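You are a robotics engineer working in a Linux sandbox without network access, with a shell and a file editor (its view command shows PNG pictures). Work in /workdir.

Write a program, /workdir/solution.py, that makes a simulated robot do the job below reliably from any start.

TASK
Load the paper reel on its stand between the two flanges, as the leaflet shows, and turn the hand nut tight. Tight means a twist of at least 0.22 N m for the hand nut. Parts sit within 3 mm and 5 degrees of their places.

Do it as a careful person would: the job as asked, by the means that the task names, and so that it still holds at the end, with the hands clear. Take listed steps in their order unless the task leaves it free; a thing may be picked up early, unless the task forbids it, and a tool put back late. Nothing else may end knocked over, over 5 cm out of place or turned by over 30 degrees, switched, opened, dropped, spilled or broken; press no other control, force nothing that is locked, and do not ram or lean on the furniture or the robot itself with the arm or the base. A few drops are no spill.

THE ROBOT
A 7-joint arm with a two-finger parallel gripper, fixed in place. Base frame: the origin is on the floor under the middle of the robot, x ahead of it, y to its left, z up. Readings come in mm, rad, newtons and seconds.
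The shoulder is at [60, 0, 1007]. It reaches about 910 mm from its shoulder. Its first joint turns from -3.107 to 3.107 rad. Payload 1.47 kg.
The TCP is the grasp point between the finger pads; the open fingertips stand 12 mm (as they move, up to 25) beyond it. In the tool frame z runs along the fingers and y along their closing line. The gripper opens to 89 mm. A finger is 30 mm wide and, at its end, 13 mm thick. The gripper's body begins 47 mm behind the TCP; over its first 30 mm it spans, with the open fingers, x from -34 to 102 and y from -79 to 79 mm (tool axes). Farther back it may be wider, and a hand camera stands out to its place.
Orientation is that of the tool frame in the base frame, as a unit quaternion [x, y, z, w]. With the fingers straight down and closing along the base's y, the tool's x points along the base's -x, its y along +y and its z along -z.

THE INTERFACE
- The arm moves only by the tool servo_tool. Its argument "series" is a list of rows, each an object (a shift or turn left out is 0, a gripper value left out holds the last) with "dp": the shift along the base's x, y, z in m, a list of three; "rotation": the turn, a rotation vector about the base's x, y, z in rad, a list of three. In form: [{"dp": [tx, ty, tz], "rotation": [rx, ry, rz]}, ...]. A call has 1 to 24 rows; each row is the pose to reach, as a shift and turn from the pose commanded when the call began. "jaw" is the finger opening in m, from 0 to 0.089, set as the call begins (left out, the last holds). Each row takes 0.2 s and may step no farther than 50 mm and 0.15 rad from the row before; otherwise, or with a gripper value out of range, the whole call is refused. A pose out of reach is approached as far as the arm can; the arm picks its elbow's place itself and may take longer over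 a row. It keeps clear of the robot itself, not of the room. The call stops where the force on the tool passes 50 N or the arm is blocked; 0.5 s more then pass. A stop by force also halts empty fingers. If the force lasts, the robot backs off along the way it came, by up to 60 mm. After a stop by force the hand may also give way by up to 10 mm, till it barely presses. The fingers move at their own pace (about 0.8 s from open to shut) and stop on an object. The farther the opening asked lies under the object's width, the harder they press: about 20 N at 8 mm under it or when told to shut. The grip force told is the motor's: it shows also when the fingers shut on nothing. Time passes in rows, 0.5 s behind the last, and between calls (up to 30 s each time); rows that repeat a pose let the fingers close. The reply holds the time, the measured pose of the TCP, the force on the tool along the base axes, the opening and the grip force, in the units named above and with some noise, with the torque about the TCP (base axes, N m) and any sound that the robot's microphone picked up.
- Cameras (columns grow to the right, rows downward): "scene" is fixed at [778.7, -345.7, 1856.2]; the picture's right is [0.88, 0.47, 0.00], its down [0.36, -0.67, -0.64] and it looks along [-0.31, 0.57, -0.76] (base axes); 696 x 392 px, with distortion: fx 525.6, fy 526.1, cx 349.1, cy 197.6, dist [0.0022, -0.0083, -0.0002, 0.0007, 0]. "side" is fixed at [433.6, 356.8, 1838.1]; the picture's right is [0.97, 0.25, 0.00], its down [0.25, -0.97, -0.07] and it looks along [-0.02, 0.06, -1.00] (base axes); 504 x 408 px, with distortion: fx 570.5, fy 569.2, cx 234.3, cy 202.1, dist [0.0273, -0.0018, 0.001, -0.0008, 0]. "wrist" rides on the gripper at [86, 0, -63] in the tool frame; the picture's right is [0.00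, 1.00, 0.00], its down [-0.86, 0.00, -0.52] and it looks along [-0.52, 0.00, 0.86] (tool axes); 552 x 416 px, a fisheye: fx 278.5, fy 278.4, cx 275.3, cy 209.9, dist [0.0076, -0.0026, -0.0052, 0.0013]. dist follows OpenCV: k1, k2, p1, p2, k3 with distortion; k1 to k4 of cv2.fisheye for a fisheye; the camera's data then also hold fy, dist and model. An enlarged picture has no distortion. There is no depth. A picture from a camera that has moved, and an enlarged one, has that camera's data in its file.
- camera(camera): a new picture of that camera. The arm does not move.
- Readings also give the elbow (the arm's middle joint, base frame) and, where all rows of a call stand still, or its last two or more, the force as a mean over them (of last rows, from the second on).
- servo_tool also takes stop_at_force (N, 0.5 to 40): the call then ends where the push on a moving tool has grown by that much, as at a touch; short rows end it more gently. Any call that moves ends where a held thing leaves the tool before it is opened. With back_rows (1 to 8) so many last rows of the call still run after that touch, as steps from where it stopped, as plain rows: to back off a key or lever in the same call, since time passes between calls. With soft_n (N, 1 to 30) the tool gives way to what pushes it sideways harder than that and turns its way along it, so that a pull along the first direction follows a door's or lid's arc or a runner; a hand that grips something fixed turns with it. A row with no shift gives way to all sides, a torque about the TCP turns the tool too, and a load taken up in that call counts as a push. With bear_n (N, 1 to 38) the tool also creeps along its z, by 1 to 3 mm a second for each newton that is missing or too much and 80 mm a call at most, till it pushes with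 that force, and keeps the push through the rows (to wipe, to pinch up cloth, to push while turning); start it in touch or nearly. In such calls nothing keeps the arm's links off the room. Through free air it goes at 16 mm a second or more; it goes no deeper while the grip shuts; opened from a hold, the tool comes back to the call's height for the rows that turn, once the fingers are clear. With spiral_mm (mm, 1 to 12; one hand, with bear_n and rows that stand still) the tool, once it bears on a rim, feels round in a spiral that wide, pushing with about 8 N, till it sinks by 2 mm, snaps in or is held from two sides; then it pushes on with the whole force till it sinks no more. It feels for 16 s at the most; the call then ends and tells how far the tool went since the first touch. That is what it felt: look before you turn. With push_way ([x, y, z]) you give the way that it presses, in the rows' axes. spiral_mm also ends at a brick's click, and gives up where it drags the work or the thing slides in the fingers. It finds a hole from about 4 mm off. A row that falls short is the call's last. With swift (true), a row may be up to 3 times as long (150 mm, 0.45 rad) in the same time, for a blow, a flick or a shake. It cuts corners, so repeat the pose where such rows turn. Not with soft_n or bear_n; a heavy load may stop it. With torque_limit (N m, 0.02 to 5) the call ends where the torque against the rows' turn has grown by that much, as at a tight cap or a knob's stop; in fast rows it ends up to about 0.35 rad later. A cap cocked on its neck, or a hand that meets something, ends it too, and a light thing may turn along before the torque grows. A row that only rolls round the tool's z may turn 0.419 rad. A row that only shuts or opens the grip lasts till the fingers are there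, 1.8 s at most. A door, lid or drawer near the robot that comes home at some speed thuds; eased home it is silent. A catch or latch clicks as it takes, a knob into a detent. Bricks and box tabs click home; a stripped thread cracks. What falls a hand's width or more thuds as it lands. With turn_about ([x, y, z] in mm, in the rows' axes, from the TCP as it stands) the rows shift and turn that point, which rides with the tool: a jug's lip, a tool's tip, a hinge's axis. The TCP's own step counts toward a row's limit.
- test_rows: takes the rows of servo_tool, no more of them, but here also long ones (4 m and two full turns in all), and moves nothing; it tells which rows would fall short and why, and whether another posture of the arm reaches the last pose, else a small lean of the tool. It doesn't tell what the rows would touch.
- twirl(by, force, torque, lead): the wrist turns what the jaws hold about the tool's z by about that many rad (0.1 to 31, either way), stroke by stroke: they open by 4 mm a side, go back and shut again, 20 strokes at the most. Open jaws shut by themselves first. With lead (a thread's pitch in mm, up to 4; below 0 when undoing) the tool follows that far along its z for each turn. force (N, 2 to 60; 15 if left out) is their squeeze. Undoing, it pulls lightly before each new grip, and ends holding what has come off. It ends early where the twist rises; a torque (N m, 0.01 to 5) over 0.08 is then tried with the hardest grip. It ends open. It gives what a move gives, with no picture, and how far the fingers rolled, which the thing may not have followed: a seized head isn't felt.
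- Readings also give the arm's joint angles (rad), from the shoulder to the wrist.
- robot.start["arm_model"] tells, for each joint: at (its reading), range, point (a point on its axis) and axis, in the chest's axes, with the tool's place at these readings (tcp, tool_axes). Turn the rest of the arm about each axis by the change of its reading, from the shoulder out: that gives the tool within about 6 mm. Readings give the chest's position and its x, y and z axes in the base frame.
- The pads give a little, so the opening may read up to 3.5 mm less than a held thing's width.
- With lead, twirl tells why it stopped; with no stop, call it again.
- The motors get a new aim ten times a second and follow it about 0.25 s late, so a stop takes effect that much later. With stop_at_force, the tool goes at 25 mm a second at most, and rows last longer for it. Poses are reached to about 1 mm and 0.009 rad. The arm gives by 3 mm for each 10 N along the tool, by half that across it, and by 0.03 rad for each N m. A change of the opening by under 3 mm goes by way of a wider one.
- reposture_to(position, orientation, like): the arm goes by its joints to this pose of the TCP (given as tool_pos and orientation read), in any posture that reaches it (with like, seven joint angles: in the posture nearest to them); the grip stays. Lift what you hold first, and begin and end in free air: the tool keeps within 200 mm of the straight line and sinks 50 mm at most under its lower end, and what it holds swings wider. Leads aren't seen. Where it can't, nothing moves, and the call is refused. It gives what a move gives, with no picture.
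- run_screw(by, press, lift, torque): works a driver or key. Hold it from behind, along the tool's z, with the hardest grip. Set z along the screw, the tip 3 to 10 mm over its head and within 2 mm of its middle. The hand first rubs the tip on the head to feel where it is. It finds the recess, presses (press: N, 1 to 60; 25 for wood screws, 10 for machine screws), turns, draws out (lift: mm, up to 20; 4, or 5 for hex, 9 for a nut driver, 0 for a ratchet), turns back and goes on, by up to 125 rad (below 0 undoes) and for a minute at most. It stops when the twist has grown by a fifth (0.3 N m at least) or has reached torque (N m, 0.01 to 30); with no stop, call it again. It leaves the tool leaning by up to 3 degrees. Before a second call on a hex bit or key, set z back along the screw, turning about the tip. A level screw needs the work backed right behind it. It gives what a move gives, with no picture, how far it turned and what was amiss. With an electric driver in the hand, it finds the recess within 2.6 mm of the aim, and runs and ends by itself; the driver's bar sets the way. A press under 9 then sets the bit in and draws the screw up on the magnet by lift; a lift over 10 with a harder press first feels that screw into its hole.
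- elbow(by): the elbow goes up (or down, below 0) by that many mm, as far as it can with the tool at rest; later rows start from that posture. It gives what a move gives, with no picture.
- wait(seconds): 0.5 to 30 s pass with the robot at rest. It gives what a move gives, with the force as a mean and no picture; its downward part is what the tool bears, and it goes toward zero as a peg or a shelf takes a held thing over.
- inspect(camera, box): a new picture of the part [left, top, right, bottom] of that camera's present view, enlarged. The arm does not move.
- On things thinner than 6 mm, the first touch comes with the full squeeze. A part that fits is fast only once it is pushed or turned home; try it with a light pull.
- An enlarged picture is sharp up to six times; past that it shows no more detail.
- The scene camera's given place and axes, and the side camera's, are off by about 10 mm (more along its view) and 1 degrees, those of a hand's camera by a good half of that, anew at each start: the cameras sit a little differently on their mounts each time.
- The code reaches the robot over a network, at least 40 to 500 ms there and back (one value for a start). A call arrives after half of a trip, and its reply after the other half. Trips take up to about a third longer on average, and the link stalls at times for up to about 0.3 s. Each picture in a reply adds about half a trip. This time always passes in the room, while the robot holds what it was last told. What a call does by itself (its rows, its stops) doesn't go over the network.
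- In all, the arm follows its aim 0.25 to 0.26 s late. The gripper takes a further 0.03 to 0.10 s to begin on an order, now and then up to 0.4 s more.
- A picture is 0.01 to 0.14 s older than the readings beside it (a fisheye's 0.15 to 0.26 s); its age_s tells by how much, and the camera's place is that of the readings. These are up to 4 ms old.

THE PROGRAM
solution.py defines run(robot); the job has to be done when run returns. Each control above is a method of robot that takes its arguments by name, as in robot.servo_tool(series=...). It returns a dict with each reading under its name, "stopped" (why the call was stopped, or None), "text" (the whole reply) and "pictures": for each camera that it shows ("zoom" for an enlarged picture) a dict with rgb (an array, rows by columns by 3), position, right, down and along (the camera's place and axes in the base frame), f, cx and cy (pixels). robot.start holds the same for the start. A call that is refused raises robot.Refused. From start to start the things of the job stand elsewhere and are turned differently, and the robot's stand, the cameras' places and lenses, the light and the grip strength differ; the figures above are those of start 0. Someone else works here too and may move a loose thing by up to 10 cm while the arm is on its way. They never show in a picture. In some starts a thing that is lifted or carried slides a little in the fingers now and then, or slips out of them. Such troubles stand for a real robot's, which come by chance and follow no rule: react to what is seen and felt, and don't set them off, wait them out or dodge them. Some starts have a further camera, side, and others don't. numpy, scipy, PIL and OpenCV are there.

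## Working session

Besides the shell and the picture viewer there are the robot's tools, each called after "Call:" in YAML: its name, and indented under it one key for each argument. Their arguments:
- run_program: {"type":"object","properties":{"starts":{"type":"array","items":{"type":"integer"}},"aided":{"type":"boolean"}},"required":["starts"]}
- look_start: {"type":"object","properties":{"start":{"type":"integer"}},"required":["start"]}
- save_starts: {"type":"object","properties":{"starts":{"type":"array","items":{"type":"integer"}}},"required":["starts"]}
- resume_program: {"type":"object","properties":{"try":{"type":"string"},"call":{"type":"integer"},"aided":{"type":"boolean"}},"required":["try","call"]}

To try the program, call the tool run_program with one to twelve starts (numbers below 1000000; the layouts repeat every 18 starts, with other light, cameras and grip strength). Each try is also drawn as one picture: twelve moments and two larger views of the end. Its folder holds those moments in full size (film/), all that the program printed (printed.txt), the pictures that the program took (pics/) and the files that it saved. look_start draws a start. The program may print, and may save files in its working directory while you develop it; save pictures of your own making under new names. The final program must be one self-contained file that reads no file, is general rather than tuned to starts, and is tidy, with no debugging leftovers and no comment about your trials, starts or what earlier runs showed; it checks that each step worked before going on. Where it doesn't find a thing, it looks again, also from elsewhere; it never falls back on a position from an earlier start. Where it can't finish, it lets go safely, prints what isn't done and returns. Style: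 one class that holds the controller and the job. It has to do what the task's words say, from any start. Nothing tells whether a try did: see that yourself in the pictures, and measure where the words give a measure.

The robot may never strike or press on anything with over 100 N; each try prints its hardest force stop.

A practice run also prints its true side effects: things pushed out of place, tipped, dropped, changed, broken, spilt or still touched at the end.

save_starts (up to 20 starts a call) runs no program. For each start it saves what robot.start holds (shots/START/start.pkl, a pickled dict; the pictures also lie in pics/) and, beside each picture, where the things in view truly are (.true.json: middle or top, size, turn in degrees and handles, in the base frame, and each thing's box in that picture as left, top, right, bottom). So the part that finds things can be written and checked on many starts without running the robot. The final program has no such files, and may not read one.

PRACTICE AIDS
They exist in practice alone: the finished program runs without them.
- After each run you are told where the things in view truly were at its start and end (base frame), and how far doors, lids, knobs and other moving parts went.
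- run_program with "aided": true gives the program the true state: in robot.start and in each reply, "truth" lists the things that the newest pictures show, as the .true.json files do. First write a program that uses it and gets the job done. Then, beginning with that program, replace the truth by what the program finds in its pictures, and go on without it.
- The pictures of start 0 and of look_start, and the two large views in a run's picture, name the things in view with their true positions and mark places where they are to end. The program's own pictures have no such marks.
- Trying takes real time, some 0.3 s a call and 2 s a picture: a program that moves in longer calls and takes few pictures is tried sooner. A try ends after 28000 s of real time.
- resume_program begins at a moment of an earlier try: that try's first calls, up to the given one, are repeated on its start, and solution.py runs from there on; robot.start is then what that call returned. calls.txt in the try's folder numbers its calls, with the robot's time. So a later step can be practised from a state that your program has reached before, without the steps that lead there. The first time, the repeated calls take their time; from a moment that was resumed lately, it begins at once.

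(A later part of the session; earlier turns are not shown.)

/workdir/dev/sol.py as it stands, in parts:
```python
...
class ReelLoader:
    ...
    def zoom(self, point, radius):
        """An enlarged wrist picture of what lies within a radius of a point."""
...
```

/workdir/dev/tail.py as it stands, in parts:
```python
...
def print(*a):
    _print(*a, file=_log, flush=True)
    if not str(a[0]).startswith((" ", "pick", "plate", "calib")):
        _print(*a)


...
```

Call:
run_program:
  starts: [313,314,316,318,319,320,321,322,323,227,228]

```text
start 313: the program ran to its end; ended at 537 s after 260 calls; force stops 0; side effects: none; picture: runs/029_start313/film.png
truly, at the start (base frame, mm): bronze bush middle [208.0, 412.0, 747.0], turned -56.0 degrees; hardboard flange middle [95.0, 566.0, 761.0], turned -48.0 degrees; paper reel middle [339.0, 611.0, 770.0], turned 145.0 degrees; hardboard flange middle [452.0, 340.0, 761.0], turned -81.0 degrees; brake collar middle [477.0, 557.0, 748.0], turned -176.0 degrees; hand nut middle [642.0, 406.0, 752.0], turned 130.0 degrees; new element middle [608.0, 7.0, 756.0], turned -45.0 degrees
truly, at the end (base frame, mm): bronze bush middle [314.0, 456.0, 759.0], turned -67.0 degrees; hardboard flange middle [315.0, 456.0, 787.0], turned -78.0 degrees; paper reel middle [316.0, 456.0, 816.0], turned 138.0 degrees; hardboard flange middle [315.0, 456.0, 845.0], turned -72.0 degrees; brake collar middle [315.0, 456.0, 874.0], turned -168.0 degrees; hand nut middle [314.0, 456.0, 894.0], turned 129.0 degrees; leaflet middle [605.0, 696.0, 873.0], turned -43.0 degrees
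The reel is loaded and the hand nut is tight.

start 314: the program ran to its end; ended at 1171 s after 564 calls; force stops 1, the hardest at 50 N; side effects: none; picture: runs/029_start314/film.png
truly, at the start (base frame, mm): bronze bush middle [683.0, 255.0, 747.0], turned -96.0 degrees; hardboard flange middle [194.0, 509.0, 761.0], turned 72.0 degrees; paper reel middle [330.0, 664.0, 770.0], turned -39.0 degrees; hardboard flange middle [360.0, 304.0, 761.0], turned -36.0 degrees; brake collar middle [478.0, 385.0, 748.0], turned 66.0 degrees; hand nut middle [530.0, 522.0, 752.0], turned 112.0 degrees
truly, at the end (base frame, mm): bronze bush middle [350.0, 421.0, 759.0], turned -38.0 degrees; hardboard flange middle [350.0, 421.0, 787.0], turned 47.0 degrees; paper reel middle [349.0, 421.0, 816.0], turned -51.0 degrees; hardboard flange middle [349.0, 421.0, 845.0], turned -38.0 degrees; brake collar middle [350.0, 421.0, 874.0], turned 107.0 degrees; hand nut middle [350.0, 421.0, 894.0], turned 96.0 degrees; leaflet middle [645.0, 639.0, 873.0], turned -48.0 degrees
Mishap: the bush slipped out of the fingers.
Mishap: the lower flange is no longer where it was seen.
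Mishap: the lower flange slipped out of the fingers.
Mishap: the brake collar slipped out of the fingers.
turn up brake collar [477. 386. 750.] [ 0.62 -0.18  0.77] twist -1.0 tilt -0.3 goal 0.4 3
set down brake collar [430. 292. 756.]
turn up brake collar [429. 294. 750.] [-0.05 -0.38  0.92] twist 0.8 tilt 0.6 goal 0.21 3
set down brake collar [430. 292. 756.]
turn up brake collar [433. 294. 751.] [-0.05 -0.28  0.96] twist 0.7 tilt 0.6 goal 0.31 3
set down brake collar [430. 292. 756.]
Mishap: the arm did not get there (out of reach).
Mishap while clearing the hand: the arm did not get there (stopped in row 4: the force on the tool passed its limit at 50 N (the readings are from after the stop); the commanded pose is now the measured one).
The reel is loaded and the hand nut is tight.

start 316: the program ran to its end; ended at 581 s after 266 calls; force stops 0; side effects: none; picture: runs/029_start316/film.png
truly, at the start (base frame, mm): bronze bush middle [454.0, 520.0, 747.0], turned 69.0 degrees; hardboard flange middle [91.0, 611.0, 761.0], turned 104.0 degrees; paper reel middle [241.0, 757.0, 770.0], turned -43.0 degrees; hardboard flange middle [350.0, 354.0, 761.0], turned -74.0 degrees; brake collar middle [387.0, 569.0, 748.0], turned -154.0 degrees; hand nut middle [583.0, 315.0, 752.0], turned 159.0 degrees
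truly, at the end (base frame, mm): bronze bush middle [279.0, 491.0, 759.0], turned 67.0 degrees; hardboard flange middle [279.0, 492.0, 787.0], turned 72.0 degrees; paper reel middle [279.0, 492.0, 816.0], turned -78.0 degrees; hardboard flange middle [279.0, 492.0, 845.0], turned -59.0 degrees; brake collar middle [279.0, 492.0, 874.0], turned 154.0 degrees; hand nut middle [279.0, 492.0, 894.0], turned 166.0 degrees; leaflet middle [514.0, 770.0, 873.0], turned -49.0 degrees
Mishap: the bush is no longer where it was seen.
The reel is loaded and the hand nut is tight.

start 318: the program ran to its end; ended at 568 s after 271 calls; force stops 0; side effects: none; picture: runs/029_start318/film.png
truly, at the start (base frame, mm): bronze bush middle [701.0, -77.0, 747.0], turned 175.0 degrees; hardboard flange middle [467.0, 188.0, 761.0], turned 9.0 degrees; paper reel middle [653.0, 172.0, 770.0], turned 99.0 degrees; hardboard flange middle [501.0, -176.0, 761.0], turned -112.0 degrees; brake collar middle [630.0, -18.0, 748.0], turned 62.0 degrees; hand nut middle [719.0, -304.0, 752.0], turned -58.0 degrees; new element middle [435.0, -525.0, 756.0], turned -90.0 degrees
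truly, at the end (base frame, mm): bronze bush middle [545.0, 0.0, 759.0], turned 175.0 degrees; hardboard flange middle [545.0, 0.0, 787.0], turned -21.0 degrees; paper reel middle [545.0, -1.0, 816.0], turned 82.0 degrees; hardboard flange middle [545.0, -1.0, 845.0], turned -93.0 degrees; brake collar middle [545.0, 0.0, 874.0], turned 65.0 degrees; hand nut middle [545.0, 0.0, 894.0], turned -67.0 degrees
set down brake collar [709.   4. 756.]
The reel is loaded and the hand nut is tight.

start 319: the program ran to its end; ended at 586 s after 258 calls; force stops 0; side effects: none; picture: runs/029_start319/film.png
truly, at the start (base frame, mm): bronze bush middle [655.0, 337.0, 747.0], turned -137.0 degrees; hardboard flange middle [178.0, 582.0, 761.0], turned 138.0 degrees; paper reel middle [326.0, 718.0, 770.0], turned 21.0 degrees; hardboard flange middle [377.0, 428.0, 761.0], turned -28.0 degrees; brake collar middle [438.0, 579.0, 748.0], turned 155.0 degrees; hand nut middle [598.0, 443.0, 752.0], turned 113.0 degrees
truly, at the end (base frame, mm): bronze bush middle [315.0, 527.0, 759.0], turned -36.0 degrees; hardboard flange middle [314.0, 527.0, 787.0], turned 134.0 degrees; paper reel middle [314.0, 527.0, 816.0], turned 27.0 degrees; hardboard flange middle [314.0, 527.0, 845.0], turned -57.0 degrees; brake collar middle [315.0, 527.0, 874.0], turned 117.0 degrees; hand nut middle [314.0, 527.0, 894.0], turned 111.0 degrees; leaflet middle [560.0, 788.0, 873.0], turned -46.0 degrees
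The reel is loaded and the hand nut is tight.

start 320: the program ran to its end; ended at 552 s after 262 calls; force stops 0; side effects: none; picture: runs/029_start320/film.png
truly, at the start (base frame, mm): bronze bush middle [314.0, 304.0, 747.0], turned 29.0 degrees; hardboard flange middle [268.0, 469.0, 761.0], turned 138.0 degrees; paper reel middle [382.0, 600.0, 770.0], turned 39.0 degrees; hardboard flange middle [481.0, 242.0, 761.0], turned -56.0 degrees; brake collar middle [605.0, 358.0, 748.0], turned 104.0 degrees; hand nut middle [623.0, 458.0, 752.0], turned 138.0 degrees
truly, at the end (base frame, mm): bronze bush middle [421.0, 421.0, 759.0], turned 6.0 degrees; hardboard flange middle [421.0, 421.0, 787.0], turned 116.0 degrees; paper reel middle [422.0, 421.0, 816.0], turned 26.0 degrees; hardboard flange middle [421.0, 421.0, 845.0], turned -44.0 degrees; brake collar middle [421.0, 421.0, 874.0], turned 121.0 degrees; hand nut middle [421.0, 421.0, 894.0], turned 123.0 degrees
The reel is loaded and the hand nut is tight.

start 321: the program ran to its end; ended at 631 s after 258 calls; force stops 0; side effects: none; picture: runs/029_start321/film.png
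truly, at the start (base frame, mm): bronze bush middle [635.0, 424.0, 747.0], turned 36.0 degrees; hardboard flange middle [169.0, 430.0, 761.0], turned 48.0 degrees; paper reel middle [243.0, 660.0, 770.0], turned 106.0 degrees; hardboard flange middle [391.0, 308.0, 761.0], turned -44.0 degrees; brake collar middle [594.0, 287.0, 748.0], turned -1.0 degrees; hand nut middle [520.0, 361.0, 752.0], turned 115.0 degrees
truly, at the end (base frame, mm): bronze bush middle [280.0, 420.0, 759.0], turned -18.0 degrees; hardboard flange middle [280.0, 421.0, 787.0], turned 52.0 degrees; paper reel middle [280.0, 421.0, 816.0], turned 76.0 degrees; hardboard flange middle [279.0, 421.0, 845.0], turned -37.0 degrees; brake collar middle [279.0, 421.0, 874.0], turned 33.0 degrees; hand nut middle [279.0, 421.0, 894.0], turned 121.0 degrees; leaflet middle [491.0, 700.0, 873.0], turned -44.0 degrees
The reel is loaded and the hand nut is tight.

start 322: the program ran to its end; ended at 598 s after 292 calls; force stops 0; side effects: none; picture: runs/029_start322/film.png
truly, at the start (base frame, mm): bronze bush middle [627.0, 197.0, 747.0], turned -136.0 degrees; hardboard flange middle [256.0, 435.0, 761.0], turned -8.0 degrees; paper reel middle [475.0, 553.0, 770.0], turned -4.0 degrees; hardboard flange middle [471.0, 262.0, 761.0], turned -43.0 degrees; brake collar middle [587.0, 442.0, 748.0], turned 121.0 degrees; hand nut middle [579.0, 340.0, 752.0], turned 175.0 degrees
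truly, at the end (base frame, mm): bronze bush middle [421.0, 421.0, 759.0], turned -106.0 degrees; hardboard flange middle [421.0, 421.0, 787.0], turned -35.0 degrees; paper reel middle [422.0, 421.0, 816.0], turned -8.0 degrees; hardboard flange middle [421.0, 421.0, 845.0], turned -25.0 degrees; brake collar middle [420.0, 421.0, 874.0], turned 130.0 degrees; hand nut middle [421.0, 421.0, 894.0], turned 159.0 degrees
set down reel [403. 583. 800.]
Mishap: the lower flange is no longer where it was seen.
The reel is loaded and the hand nut is tight.

start 323: the program ran to its end; ended at 633 s after 269 calls; force stops 0; side effects: none; picture: runs/029_start323/film.png
truly, at the start (base frame, mm): bronze bush middle [295.0, 329.0, 747.0], turned 84.0 degrees; hardboard flange middle [160.0, 506.0, 761.0], turned 125.0 degrees; paper reel middle [249.0, 682.0, 770.0], turned 56.0 degrees; hardboard flange middle [480.0, 287.0, 761.0], turned -30.0 degrees; brake collar middle [345.0, 573.0, 748.0], turned 151.0 degrees; hand nut middle [570.0, 425.0, 752.0], turned -33.0 degrees
truly, at the end (base frame, mm): bronze bush middle [315.0, 456.0, 759.0], turned 90.0 degrees; hardboard flange middle [315.0, 456.0, 787.0], turned 95.0 degrees; paper reel middle [316.0, 455.0, 816.0], turned 40.0 degrees; hardboard flange middle [315.0, 456.0, 845.0], turned -16.0 degrees; brake collar middle [315.0, 456.0, 874.0], turned 177.0 degrees; hand nut middle [315.0, 456.0, 894.0], turned -38.0 degrees; leaflet middle [638.0, 643.0, 873.0], turned -45.0 degrees
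set down brake collar [364. 625. 756.]
The reel is loaded and the hand nut is tight.

start 227: the program ran to its end; ended at 712 s after 355 calls; force stops 0; side effects: none; picture: runs/029_start227/film.png
truly, at the start (base frame, mm): bronze bush middle [359.0, 456.0, 747.0], turned -105.0 degrees; hardboard flange middle [74.0, 554.0, 761.0], turned 147.0 degrees; paper reel middle [258.0, 628.0, 770.0], turned 49.0 degrees; hardboard flange middle [422.0, 237.0, 761.0], turned -59.0 degrees; brake collar middle [485.0, 379.0, 748.0], turned 124.0 degrees; hand nut middle [587.0, 381.0, 752.0], turned -96.0 degrees; leaflet middle [520.0, 675.0, 873.0], turned -48.0 degrees
truly, at the end (base frame, mm): bronze bush middle [279.0, 420.0, 759.0], turned -90.0 degrees; hardboard flange middle [280.0, 421.0, 787.0], turned 128.0 degrees; paper reel middle [280.0, 420.0, 816.0], turned 37.0 degrees; hardboard flange middle [280.0, 421.0, 845.0], turned -47.0 degrees; brake collar middle [280.0, 421.0, 874.0], turned 145.0 degrees; hand nut middle [279.0, 421.0, 894.0], turned -89.0 degrees; leaflet middle [520.0, 675.0, 873.0], turned -48.0 degrees
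Mishap: the bush is no longer where it was seen.
Mishap: the bush slipped out of the fingers.
Mishap: the upper flange slipped out of the fingers.
The reel is loaded and the hand nut is tight.

start 228: the program ran to its end; ended at 1463 s after 696 calls; force stops 0; side effects: none; picture: runs/029_start228/film.png
truly, at the start (base frame, mm): bronze bush middle [701.0, -77.0, 747.0], turned 175.0 degrees; hardboard flange middle [467.0, 188.0, 761.0], turned 9.0 degrees; paper reel middle [653.0, 173.0, 770.0], turned 99.0 degrees; hardboard flange middle [501.0, -176.0, 761.0], turned -112.0 degrees; brake collar middle [630.0, -17.0, 748.0], turned 62.0 degrees; hand nut middle [719.0, -304.0, 752.0], turned -58.0 degrees
truly, at the end (base frame, mm): bronze bush middle [545.0, 1.0, 759.0], turned 169.0 degrees; hardboard flange middle [545.0, 0.0, 787.0], turned -172.0 degrees; paper reel middle [545.0, -1.0, 816.0], turned 83.0 degrees; hardboard flange middle [545.0, -1.0, 845.0], turned -91.0 degrees; brake collar middle [545.0, 0.0, 874.0], turned 71.0 degrees; hand nut middle [545.0, 0.0, 894.0], turned -71.0 degrees
set down brake collar [706.  -5. 756.]
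Mishap: the lower flange slipped out of the fingers.
set down lower flange [463. 184. 782.]
Mishap: the lower flange slipped out of the fingers.
Mishap: the brake collar slipped out of the fingers.
Mishap: the hand nut slipped out of the fingers.
turn up hand nut [413. -88. 749.] [ 0.03 -0.02 -1.  ] twist -1.1 tilt -0.6 goal 0.85 3
set down hand nut [ 436. -113.  764.]
Mishap: the hand nut slipped out of the fingers.
turn up hand nut [414. -90. 748.] [-0.07 -0.02 -1.  ] twist 1.0 tilt 0.85 goal -0.6 3
set down hand nut [ 436. -113.  764.]
turn up hand nut [ 429. -122.  760.] [-0.05  0.95  0.31] twist -1.2 tilt 0 goal -0.6 3
set down hand nut [ 436. -113.  764.]
The reel is loaded and the hand nut is tight.
```

```bash
cd /workdir/runs; grep -n -A125 "brake collar slipped" 029_start314/log.txt | cut -c1-200 | grep -v "sweep"; grep -B14 -A5 "passed its limit" 029_start314/trace.txt | cut -c1-230
```

```text
132:Mishap: the brake collar slipped out of the fingers.
133-       [480.  381.7 798.8] [0.2, 0.1, 0.0] 0.3 stopped in row 5: the held thing left the tool; the commanded pose is now the measured one
134-  [269] recover_ t=445.3 q=[1.166, 0.784, -0.771, 1.672, 1.063, 1.286, -2.375]
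135-  [272] load_brake collar t=453.1 q=[1.196, 0.569, -0.855, 1.559, 0.88, 1.487, -2.176]
136-  [272] is_seated_brake collar t=453.1 q=[1.196, 0.569, -0.855, 1.559, 0.88, 1.487, -2.176]
137-   measure brake collar [ -0.52   0.37 -12.48] [-0. -0.] 0.23
139-   match [477.3 386.4 750.4] [ 0.62 -0.18  0.77] 1.27 
140-turn up brake collar [477. 386. 750.] [ 0.62 -0.18  0.77] twist -1.0 tilt -0.3 goal 0.4 3
141-   grip 40.6 [-0.9  2.2  6.4]
142-set down brake collar [430. 292. 756.]
143-   released [0.5, 0.3, -0.2]
145-   match [429.1 293.8 750.4] [-0.05 -0.38  0.92] 2.24 
146-turn up brake collar [429. 294. 750.] [-0.05 -0.38  0.92] twist 0.8 tilt 0.6 goal 0.21 3
147-   grip 41.9 [1.6 0.4 2.5]
148-set down brake collar [430. 292. 756.]
149-   released [0.3, 0.3, -0.1]
151-   match [433.1 294.3 750.6] [-0.05 -0.28  0.96] 2.39 
152-turn up brake collar [433. 294. 751.] [-0.05 -0.28  0.96] twist 0.7 tilt 0.6 goal 0.31 3
153-   grip 40.6 [-1.1 -2.3  1.4]
154-set down brake collar [430. 292. 756.]
155-   released [0.5, -0.2, -0.2]
157-   match [428.8 291.4 749.6] [ 0.01 -0.03  1.  ] 2.33 
158-  [420] pick_brake collar t=719.5 q=[1.346, -0.45, -0.337, 2.321, -0.239, 0.716, 0.166]
159-pick brake collar [428.8 291.1 755.9] tilt 0.35 twist 0.6 side 0
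160-   measure brake collar [-0.52  0.82 -0.  ] [0. 0.] 0.88
161-   measure brake collar [-0.42  0.11 -0.  ] [-0. -0.] 0.73
162-   grip 41.2 27.3 [ 1.3 -0.3  0.1] [-0.4, 0.7, 0.2]
163-   lifted 41.2 [-0.5, 0.4, 0.2]
164-  [431] thread_brake collar t=738.8 q=[1.517, 0.29, -0.846, 2.402, 1.08, 0.454, -1.517]
165-   measure brake collar [ 0.51 -0.08 -0.41] [-0. -0.] 0.83
166-   measure brake collar [0.01 0.03 0.09] [-0.  0.] 0.88
167-   thread brake collar 2.5 [0.5, -0.2, 0.4] 41.2 [ 0.3 -0.4 -0.5]
168-   released [-0.4, -0.6, 0.2]
169-  [440] is_seated_brake collar t=754.5 q=[1.717, -0.005, -0.791, 2.288, 0.279, 0.557, -0.663]
170-   measure brake collar [ 0.86 -0.41 -0.61] [-0. -0.] 0.82
171-   measure brake collar [ 0.22  0.14 -1.68] [0. 0.] 0.78
172-   seat brake collar [ 0.74 -0.27 -0.21]
173-  [446] load_hand nut t=762.0 q=[1.529, -0.368, -0.737, 2.361, -0.276, 0.73, -0.009]
174-  [448] pick_hand nut t=764.7 q=[1.497, -0.459, -0.464, 2.313, -0.335, 0.721, 0.244]
175-pick hand nut [529.7 521.  763.9] tilt 0.35 twist -0.0 side 0
176-   measure hand nut [-0.76  1.04  0.  ] [0. 0.] 0.6
177-   measure hand nut [-0.38 -0.11  0.  ] [0. 0.] 0.52
178-   grip 41.6 27.5 [ 1.   1.1 -0.8] [-0.6, 0.4, -0.2]
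179-   lifted 41.6 [-0.2, -0.1, -0.7]
180-  [459] thread_hand nut t=784.5 q=[1.215, 0.838, -0.469, 1.52, 0.613, 0.557, -0.374]
181-   measure hand nut [-0.03  0.93 -1.03] [ 0. -0.] 0.74
182-   measure hand nut [0.13 0.22 0.52] [0. 0.] 0.76
183-   thread hand nut 3.2 [-0.3, 0.9, -0.7] 41.6 [-0.4 -0.3  9.7]
184-   released [0.1, 0.4, -0.5]
185-  [468] tighten_ t=799.8 q=[1.611, -0.08, -0.635, 2.288, -0.094, 0.567, 0.07]
186-   twirl [349.9, 421.0, 919.7] ; fingers rolled: 19.024; strokes: 7
187-   twirl [350.1, 421.0, 914.0] ; fingers rolled: 15.708; strokes: 6
188-   twirl [350.1, 420.2, 913.4] ; fingers rolled: 2.356; strokes: 3; stopped: the twist at the wrist rose to the torque asked for
189-   twists [-0.06, -0.04, -0.05, 0.03, -0.16, -0.12, -0.08, 0.05, 0.05, -0.06, 0.0, -0.05, -0.03, -0.04, -0.06, -0.04, -0.04, 0.01, -0.05, -0.04, -0.04, -0.05, -0.03, -0.05, -0.07, -0.06, -0.13, -0
190-   twirl [323.0, 412.7, 883.5] ; fingers rolled: 0.0; strokes: 2
191-   twirl [312.9, 409.3, 879.9] ; fingers rolled: 0.244; strokes: 2; stopped: the grip shut on nothing
192-Mishap: the arm did not get there (out of reach).
193-       [318.6 394.6 878.9] [3.2, -29.4, 1.1] 61.8 None
194-  [521] recover_ t=1100.9 q=[2.154, 1.71, -1.955, 2.007, 1.466, 1.957, -1.091]
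195-Mishap while clearing the hand: the arm did not get there (stopped in row 4: the force on the tool passed its limit at 50 N (the readings are from after the stop); the commanded pose is now the me
196-  [523] load_hand nut t=1104.1 q=[2.117, 1.656, -1.96, 1.95, 1.429, 1.983, -1.096]
197-  [523] is_seated_hand nut t=1104.1 q=[2.117, 1.656, -1.96, 1.95, 1.429, 1.983, -1.096]
198-   untwist [2.159, 1.918, -2.461, 2.194, 1.689, 2.244, -0.695]
199-   untwisted [1.171, -0.3, 0.026, 2.32, -0.099, 0.784, 0.29] None
200-   measure hand nut [ 0.86 -0.76 -1.98] [-0.  0.] 0.83
201-   measure hand nut [-0.59  0.41 -3.15] [-0.  0.] 0.88
202-   seat hand nut [ 0.35 -0.32 -0.48]
203-  [530] tighten_ t=1116.3 q=[1.042, -0.307, -0.274, 2.32, -0.019, 0.778, -0.188]
204-   twirl [350.1, 420.9, 913.2] ; stops so far: 1, the hardest at 50 N; fingers rolled: 0.716; strokes: 2; stopped: the twist at the wrist rose to the torque asked for
205-   twists [0.13, 0.18, 0.36, 0.4, 0.32, 0.29, 0.19, 0.19, 0.18, 0.09, 0.08, 0.1, 0.09, 0.39, 0.38, 0.33, 0.49] 40.6 40.6 0.321
206-  [559] is_seated_hand nut t=1164.8 q=[1.059, 0.15, -0.101, 1.885, 0.023, 1.108, 0.34]
207-   measure hand nut [ 0.87 -0.81 -2.2 ] [-0.  0.] 0.81
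208-   measure hand nut [-0.43  0.35 -3.35] [-0.  0.] 0.79
209-   seat hand nut [ 0.43 -0.37 -0.84]
210-The reel is loaded and the hand nut is tight.
509 servo_tool t=1001.5 p=[328.9, 416.5, 893.8] F=[1.3, -8.7, 9.3] w=37.3 g=26.3 q=[1.981, 1.791, -2.086, 1.868, 1.59, 2.155, 3.058]   
510 servo_tool t=1002.4 p=[328.9, 416.5, 893.8] F=[1.1, -8.2, 10.9] w=37.3 g=26.1 q=[1.983, 1.791, -2.086, 1.868, 1.59, 2.155, 3.058]   
511 servo_tool t=1003.3 p=[328.4, 416.3, 893.5] F=[3.7, -7.8, 12.0] w=36.6 g=25.4 q=[1.986, 1.792, -2.086, 1.871, 1.59, 2.154, 3.056]   
512 servo_tool t=1004.3 p=[327.4, 416.0, 892.7] F=[4.9, -10.7, 14.0] w=36.3 g=24.3 q=[1.986, 1.791, -2.082, 1.868, 1.587, 2.155, 3.061]   
513 servo_tool t=1005.3 p=[326.7, 415.9, 891.9] F=[2.8, -11.3, 12.5] w=36.2 g=22.7 q=[1.986, 1.792, -2.082, 1.862, 1.58, 2.155, 3.058]   
514 servo_tool t=1006.2 p=[326.5, 415.9, 891.7] F=[4.2, -12.1, 13.9] w=36.2 g=23.0 q=[1.988, 1.792, -2.082, 1.864, 1.58, 2.154, 3.06]   
515 servo_tool t=1007.7 p=[325.6, 415.4, 890.9] F=[3.1, -11.8, 13.0] w=35.1 g=26.0 q=[1.988, 1.791, -2.079, 1.862, 1.578, 2.157, 3.056]   
516 servo_tool t=1008.6 p=[322.4, 414.5, 889.5] F=[-1.2, -15.5, 13.2] w=29.1 g=13.0 q=[1.988, 1.805, -2.087, 1.873, 1.59, 2.175, 3.058]   
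517 servo_tool t=1011.0 p=[322.7, 415.0, 889.0] F=[-0.2, -0.7, 0.2] w=59.7 g=0.1 q=[1.99, 1.801, -2.084, 1.873, 1.587, 2.171, 3.058]   jaw=0.06
518 twirl t=1070.6 p=[323.0, 412.7, 883.5] F=[0.6, 0.0, -0.1] w=88.8 g=0.0 q=[2.063, 1.655, -1.951, 1.878, 1.464, 2.018, -0.138]   by=31 force=15 torque=0.22 lead=1.75
519 twirl t=1095.8 p=[312.9, 409.3, 879.9] F=[0.3, -0.5, 0.3] w=0.1 g=21.1 q=[1.908, 2.0, -2.238, 1.93, 1.759, 2.365, -0.059]  the grip shut on nothing by=31 force=15 torque=0.22 lead=1.75
520 servo_tool t=1097.6 p=[313.0, 409.3, 879.9] F=[-0.1, 0.1, 0.7] w=59.7 g=0.1 q=[1.908, 2.0, -2.238, 1.93, 1.759, 2.365, -0.059]   jaw=0.06
521 servo_tool t=1100.9 p=[318.6, 394.6, 878.9] F=[3.2, -29.4, 1.1] w=61.8 g=6.3 q=[2.154, 1.71, -1.955, 2.007, 1.466, 1.957, -1.091]   
522 servo_tool t=1102.7 p=[318.5, 397.5, 876.3] F=[7.1, -19.6, -4.4] w=74.0 g=5.6 q=[2.147, 1.705, -1.948, 1.993, 1.47, 1.958, -1.093]   jaw=0.0718
523 servo_tool t=1104.1 p=[319.0, 398.9, 890.3] F=[-0.4, 0.2, 0.6] w=72.0 g=0.1 q=[2.117, 1.656, -1.96, 1.95, 1.429, 1.983, -1.096]  stopped in row 4: the force on the tool passed its limit at 50 N (the readings are from after the
524 servo_tool t=1105.3 p=[319.6, 398.4, 890.0] F=[0.4, 0.8, -0.5] w=88.7 g=0.1 q=[2.117, 1.66, -1.962, 1.95, 1.428, 1.981, -1.098]   jaw=0.089
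525 servo_tool t=1106.6 p=[321.0, 398.8, 949.2] F=[-0.4, -0.2, -0.6] w=88.7 g=0.0 q=[2.068, 1.564, -2.054, 1.859, 1.335, 2.04, -1.105]   
526 servo_tool t=1109.0 p=[239.3, 423.4, 1016.6] F=[-0.1, -0.1, -0.7] w=88.7 g=0.0 q=[2.159, 1.918, -2.461, 2.194, 1.689, 2.244, -0.695]   
527 reposture_to t=1113.2 p=[239.2, 423.5, 1016.9] F=[0.5, -0.2, -0.6] w=88.7 g=0.1 q=[1.171, -0.3, 0.026, 2.32, -0.099, 0.784, 0.29]   position=[239.3, 423.4, 1016.6] orientation=[0.872, 0.458, 0.154, -0.081] like=[np.float64(1.1
529 servo_tool t=1116.3 p=[389.7, 322.2, 1015.8] F=[0.0, -0.2, -0.1] w=88.7 g=0.0 q=[1.042, -0.307, -0.274, 2.32, -0.019, 0.778, -0.188]   
```

View /workdir/runs/029_start314/film.png

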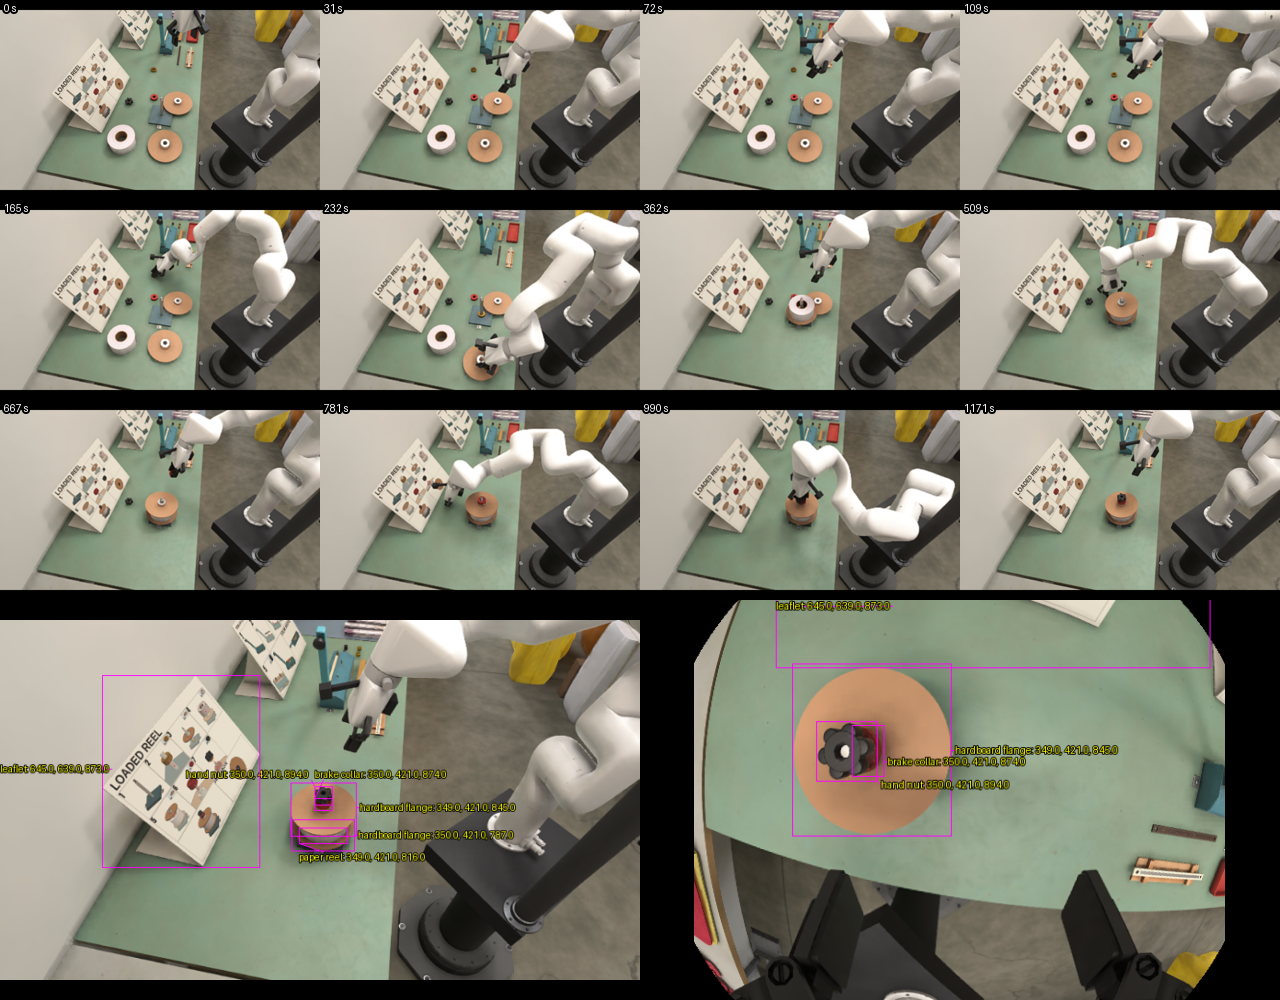

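```bash
cd /workdir/runs; awk '$1>=466 && $1<=510' 029_start314/trace.txt | cut -c1-200; sed -n 189p 029_start314/log.txt; grep -h twirl 02[79]_*/trace.txt | awk '{print $0}' | sed -e 's/.*q=\[\([^]]*\)\].*/\1/' | awk -F, '{printf "%s|%s|%s ", $2,$3,$7} END{print ""}'
```

```text
466 servo_tool t=795.9 p=[348.3, 419.0, 921.0] F=[-0.3, 0.9, -0.7] w=41.6 g=27.0 q=[1.623, -0.023, -0.654, 2.33, -0.033, 0.476, 0.024]  stopped in row 4: the force on the tool changed by as much as wa
467 servo_tool t=798.0 p=[348.3, 419.0, 921.0] F=[0.1, 0.4, -0.5] w=57.1 g=0.2 q=[1.623, -0.023, -0.656, 2.33, -0.033, 0.476, 0.024]   jaw=0.0576
468 servo_tool t=799.8 p=[347.7, 419.8, 950.8] F=[-0.2, 0.4, -0.5] w=57.1 g=0.1 q=[1.611, -0.08, -0.635, 2.288, -0.094, 0.567, 0.07]   
469 servo_tool t=800.9 p=[347.7, 419.9, 950.7] F=[-0.1, 0.5, 0.5] w=62.6 g=0.1 q=[1.611, -0.08, -0.635, 2.288, -0.094, 0.567, 0.07]   jaw=0.062
470 servo_tool t=802.6 p=[350.0, 420.6, 956.2] F=[0.3, -0.5, -0.2] w=62.6 g=0.0 q=[1.564, 0.18, -0.641, 1.892, 0.126, 1.108, -0.094]   
471 servo_tool t=803.7 p=[349.3, 421.1, 943.5] F=[-0.3, 0.6, -0.2] w=62.6 g=0.1 q=[1.562, 0.194, -0.634, 1.915, 0.126, 1.075, -0.091]   
472 servo_tool t=804.9 p=[349.1, 421.1, 945.9] F=[-0.5, 1.1, -0.3] w=62.6 g=0.2 q=[1.562, 0.19, -0.634, 1.913, 0.124, 1.08, -0.089]   
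473 servo_tool t=806.6 p=[348.8, 422.0, 924.1] F=[-0.2, -0.1, -0.9] w=62.6 g=0.1 q=[1.552, 0.218, -0.62, 1.944, 0.143, 1.025, -0.101]   stop_at_force=4
474 servo_tool t=807.8 p=[349.6, 421.4, 923.3] F=[0.6, 0.4, 0.3] w=62.6 g=0.1 q=[1.55, 0.218, -0.62, 1.946, 0.145, 1.023, -0.105]   
475 twirl t=875.2 p=[349.9, 421.0, 919.7] F=[0.5, 0.3, -0.1] w=62.2 g=0.1 q=[1.96, 0.368, -1.1, 1.943, 0.377, 1.059, 3.056]   by=31 force=15 torque=0.22 lead=1.75
476 twirl t=939.4 p=[350.1, 421.0, 914.0] F=[0.6, 0.7, -0.7] w=60.9 g=0.1 q=[1.958, 0.379, -1.096, 1.95, 0.393, 1.049, 3.051]   by=31 force=15 torque=0.22 lead=1.75
477 twirl t=964.4 p=[350.1, 420.2, 913.4] F=[-0.2, -0.3, 0.6] w=60.9 g=0.0 q=[1.712, 0.269, -0.803, 1.957, 0.223, 1.014, 2.101]  the twist at the wrist rose to the torque asked for by=31 force=15 torq
478 servo_tool t=966.0 p=[350.0, 420.1, 913.4] F=[0.3, -0.6, 0.0] w=59.8 g=0.0 q=[1.712, 0.269, -0.803, 1.957, 0.223, 1.014, 2.101]   jaw=0.06
479 servo_tool t=970.6 p=[350.1, 419.7, 912.9] F=[0.9, -0.4, 0.1] w=59.8 g=0.0 q=[2.11, 1.29, -1.777, 1.866, 1.246, 1.686, 3.06]   
480 servo_tool t=972.1 p=[350.7, 420.0, 912.8] F=[0.0, -0.2, 0.3] w=59.8 g=0.1 q=[1.967, 1.688, -2.051, 1.85, 1.559, 2.068, 3.061]   
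481 servo_tool t=974.5 p=[350.3, 420.9, 913.9] F=[-0.1, 3.3, 1.3] w=44.7 g=28.1 q=[1.969, 1.684, -2.051, 1.848, 1.559, 2.066, 3.063]   jaw=0.0
482 servo_tool t=975.4 p=[350.3, 420.9, 913.9] F=[0.7, 3.8, 2.1] w=44.7 g=27.6 q=[1.95, 1.719, -2.079, 1.85, 1.588, 2.103, 3.063]   
483 servo_tool t=976.3 p=[350.3, 420.9, 913.8] F=[0.8, 4.9, 1.9] w=44.7 g=27.8 q=[1.951, 1.719, -2.079, 1.852, 1.59, 2.101, 3.063]   
484 servo_tool t=977.3 p=[350.3, 420.9, 913.8] F=[4.6, 6.0, 2.3] w=44.7 g=27.8 q=[1.941, 1.735, -2.093, 1.852, 1.604, 2.121, 3.063]   
485 servo_tool t=978.2 p=[350.2, 420.8, 913.8] F=[6.6, 6.6, 4.7] w=44.7 g=28.2 q=[1.943, 1.735, -2.093, 1.854, 1.604, 2.119, 3.063]   
486 servo_tool t=979.2 p=[350.2, 420.8, 913.8] F=[9.3, 7.0, 5.1] w=44.7 g=27.3 q=[1.944, 1.737, -2.093, 1.855, 1.604, 2.117, 3.063]   
487 servo_tool t=980.2 p=[350.1, 420.9, 913.7] F=[9.5, 7.2, 6.6] w=44.7 g=27.9 q=[1.944, 1.737, -2.093, 1.854, 1.604, 2.115, 3.06]   
488 servo_tool t=981.1 p=[350.0, 420.8, 913.7] F=[13.0, 8.2, 8.5] w=44.7 g=27.9 q=[1.948, 1.738, -2.093, 1.857, 1.602, 2.114, 3.06]   
489 servo_tool t=982.0 p=[349.9, 420.9, 913.7] F=[13.4, 6.1, 9.7] w=44.7 g=27.5 q=[1.95, 1.738, -2.093, 1.857, 1.6, 2.112, 3.061]   
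490 servo_tool t=983.0 p=[349.9, 420.9, 913.7] F=[13.1, 6.3, 9.6] w=44.7 g=27.4 q=[1.95, 1.738, -2.094, 1.855, 1.6, 2.112, 3.061]   
491 servo_tool t=983.9 p=[349.7, 420.8, 913.6] F=[17.1, 8.3, 11.6] w=44.7 g=27.4 q=[1.948, 1.737, -2.093, 1.85, 1.595, 2.114, 3.061]   
492 servo_tool t=984.9 p=[349.5, 420.7, 913.5] F=[18.2, 6.6, 11.8] w=44.7 g=27.5 q=[1.95, 1.738, -2.093, 1.85, 1.595, 2.112, 3.061]   
493 servo_tool t=985.8 p=[348.9, 420.7, 912.7] F=[17.8, 5.7, 13.8] w=44.7 g=27.8 q=[1.953, 1.74, -2.093, 1.852, 1.593, 2.112, 3.061]   
494 servo_tool t=986.7 p=[347.4, 420.5, 911.9] F=[15.5, 5.1, 13.5] w=44.7 g=27.5 q=[1.957, 1.744, -2.093, 1.857, 1.593, 2.11, 3.06]   
495 servo_tool t=987.7 p=[347.1, 420.4, 911.6] F=[19.2, 6.3, 15.3] w=44.7 g=27.3 q=[1.955, 1.742, -2.093, 1.85, 1.588, 2.112, 3.06]   
496 servo_tool t=988.7 p=[346.1, 420.1, 910.5] F=[18.2, 5.2, 15.4] w=44.7 g=27.6 q=[1.95, 1.759, -2.103, 1.852, 1.6, 2.128, 3.061]   
497 servo_tool t=989.6 p=[345.0, 420.0, 909.7] F=[16.8, 2.9, 15.0] w=44.7 g=27.1 q=[1.955, 1.761, -2.101, 1.857, 1.6, 2.126, 3.061]   
498 servo_tool t=990.5 p=[344.4, 419.7, 908.7] F=[17.7, 3.9, 15.4] w=44.7 g=27.2 q=[1.958, 1.763, -2.1, 1.861, 1.6, 2.126, 3.061]   
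499 servo_tool t=991.5 p=[344.1, 419.7, 908.3] F=[17.2, 1.5, 16.0] w=44.7 g=27.1 q=[1.957, 1.761, -2.1, 1.854, 1.595, 2.128, 3.061]   
500 servo_tool t=992.5 p=[342.7, 419.4, 907.6] F=[15.7, 2.1, 16.6] w=44.7 g=27.1 q=[1.96, 1.763, -2.098, 1.857, 1.595, 2.128, 3.063]   
501 servo_tool t=993.4 p=[342.2, 419.5, 906.9] F=[17.5, 1.6, 15.0] w=44.7 g=27.6 q=[1.963, 1.763, -2.096, 1.861, 1.593, 2.126, 3.065]   
502 servo_tool t=994.4 p=[341.0, 419.1, 905.6] F=[15.8, 0.3, 16.9] w=44.7 g=26.8 q=[1.963, 1.765, -2.094, 1.855, 1.588, 2.128, 3.058]   
503 servo_tool t=995.3 p=[340.0, 418.8, 904.6] F=[15.6, -0.2, 16.6] w=44.7 g=27.4 q=[1.969, 1.766, -2.093, 1.861, 1.59, 2.128, 3.058]   
504 servo_tool t=996.2 p=[339.9, 418.8, 904.6] F=[16.5, -1.4, 17.2] w=44.7 g=27.3 q=[1.969, 1.766, -2.093, 1.861, 1.59, 2.128, 3.058]   
505 servo_tool t=997.2 p=[337.9, 418.5, 902.3] F=[15.6, -1.0, 15.6] w=44.7 g=27.3 q=[1.962, 1.782, -2.101, 1.859, 1.597, 2.147, 3.061]   
506 servo_tool t=998.1 p=[337.4, 418.2, 901.5] F=[16.0, -1.4, 16.4] w=44.7 g=27.7 q=[1.963, 1.784, -2.1, 1.859, 1.597, 2.147, 3.058]   
507 servo_tool t=999.1 p=[336.6, 418.1, 900.9] F=[16.4, -1.6, 15.4] w=44.7 g=26.9 q=[1.967, 1.784, -2.1, 1.862, 1.597, 2.147, 3.056]   
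508 servo_tool t=1000.0 p=[334.6, 417.4, 898.7] F=[14.3, -4.3, 14.2] w=44.7 g=26.7 q=[1.972, 1.787, -2.094, 1.869, 1.599, 2.147, 3.06]   
509 servo_tool t=1001.5 p=[328.9, 416.5, 893.8] F=[1.3, -8.7, 9.3] w=37.3 g=26.3 q=[1.981, 1.791, -2.086, 1.868, 1.59, 2.155, 3.058]   
510 servo_tool t=1002.4 p=[328.9, 416.5, 893.8] F=[1.1, -8.2, 10.9] w=37.3 g=26.1 q=[1.983, 1.791, -2.086, 1.868, 1.59, 2.155, 3.058]   
   twists [-0.06, -0.04, -0.05, 0.03, -0.16, -0.12, -0.08, 0.05, 0.05, -0.06, 0.0, -0.05, -0.03, -0.04, -0.06, -0.04, -0.04, 0.01, -0.05, -0.04, -0.04, -0.05, -0.03, -0.05, -0.07, -0.06, -0.13, -0.18, -0.17, -0.08, -0.12, -0.17, -0.09, -0.07, -0.22] 29.1 29.1 3.058
 0.335| -0.199| 3.058  0.325| -0.021| 2.752  0.36| 0.41| -0.305  0.463| -0.864| 3.061  0.482| -0.885| 3.063  0.342| -0.302| 0.55  -0.211| -1.899| 2.62  -0.192| -1.894| 2.608  -0.731| -1.548| -0.042  0.164| 0.216| 2.665  0.168| 0.209| 2.667  0.176| 0.478| -0.538  0.41| -0.923| 3.058  0.438| -0.951| 3.061  0.34| -0.661| 2.094  0.51| -0.815| 3.061  0.524| -0.846| 3.06  0.386| -0.237| 0.494  0.271| 0.152| 2.836  0.269| 0.192| 2.69  0.309| 0.588| -0.412  0.213| 0.162| 2.831  0.225| 0.209| 2.677  0.241| 0.435| 0.567  0.18| 0.195| 2.628  0.19| 0.225| 2.641  0.209| 0.532| -0.714  0.18| 0.122| 2.805  0.201| 0.209| 2.66  0.23| 0.529| -0.616  0.274| 0.194| 2.665  0.286| 0.19| 2.669  0.328| 0.565| -0.239  0.072| 0.312| 2.658  0.08| 0.4| 2.662  0.079| 0.539| -0.187  0.073| 0.272| 2.635  0.073| 0.393| 2.648  0.077| 0.543| -0.586  0.106| -0.215| 2.773  0.098| -0.141| 2.63  0.105| 0.003| -0.213  0.215| 0.112| 2.824  0.229| 0.201| 2.655  0.258| 0.531| -0.346  0.368| -1.1| 3.056  0.379| -1.096| 3.051  0.269| -0.803| 2.101  1.655| -1.951| -0.138  2.0| -2.238| -0.059  0.194| -0.077| -0.171  0.429| -0.949| 3.063  0.419| -0.908|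 3.06  0.323| -0.588| 2.004  0.103| -0.045| 2.611  0.103| -0.103| 2.62  0.106| 0.049| -0.747  0.426| 0.01| 2.798  0.436| 0.014| 2.805  0.494| 0.59| -0.691  0.478| -0.908| 3.061  0.48| -0.887| 3.061  0.339| -0.319| 0.529  0.07| 0.461| 2.662  0.073| 0.443| 2.656  0.077| 0.579| -0.698  0.339| -0.244| 3.04  0.33| -0.031| 2.765  0.365| 0.459| -0.672  0.222| 0.253| 2.648  0.22| 0.234| 2.67  0.251| 0.565| -0.447 
```

```bash
cd /workdir/runs/029_start314; ls pics | awk -F_ '$1>=272 && $1<=420' | tr '\n' ' '; python3 - <<'EOF'
import glob, cv2, numpy as np
fs=[f for f in sorted(glob.glob('pics/*zoom.png')) if 276<=int(f.split('/')[1][:3])<=420]
print(len(fs))
ims=[cv2.putText(cv2.resize(cv2.imread(f),(250,230)),f[5:8],(5,20),0,0.7,(255,255,255),2) for f in fs[:20]]
while len(ims)%5: ims.append(ims[0]*0)
cv2.imwrite('/tmp/s.png',np.vstack([np.hstack(ims[i:i+5]) for i in range(0,len(ims),5)]))
EOF
```

```text
276_zoom.json 276_zoom.png 279_zoom.json 279_zoom.png 284_zoom.json 284_zoom.png 293_zoom.json 293_zoom.png 295_zoom.json 295_zoom.png 297_wrist.json 297_wrist.png 302_zoom.json 302_zoom.png 304_zoom.json 304_zoom.png 316_zoom.json 316_zoom.png 318_wrist.json 318_wrist.png 320_wrist.json 320_wrist.png 322_wrist.json 322_wrist.png 324_wrist.json 324_wrist.png 326_wrist.json 326_wrist.png 329_wrist.json 329_wrist.png 330_zoom.json 330_zoom.png 332_wrist.json 332_wrist.png 333_zoom.json 333_zoom.png 335_wrist.json 335_wrist.png 336_zoom.json 336_zoom.png 338_wrist.json 338_wrist.png 339_zoom.json 339_zoom.png 341_wrist.json 341_wrist.png 342_zoom.json 342_zoom.png 361_wrist.json 361_wrist.png 363_wrist.json 363_wrist.png 365_wrist.json 365_wrist.png 367_wrist.json 367_wrist.png 369_wrist.json 369_wrist.png 371_wrist.json 371_wrist.png 372_zoom.json 372_zoom.png 374_wrist.json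 374_wrist.png 375_zoom.json 375_zoom.png 378_wrist.json 378_wrist.png 379_zoom.json 379_zoom.png 381_wrist.json 381_wrist.png 382_zoom.json 382_zoom.png 384_wrist.json 384_wrist.png 385_zoom.json 385_zoom.png 402_wrist.json 402_wrist.png 404_wrist.json 404_wrist.png 406_wrist.json 406_wrist.png 408_wrist.json 408_wrist.png 410_wrist.json 410_wrist.png 413_wrist.json 413_wrist.png 414_zoom.json 414_zoom.png 416_wrist.json 416_wrist.png 417_zoom.json 417_zoom.png 419_wrist.json 419_wrist.png 420_zoom.json 420_zoom.png 21
```

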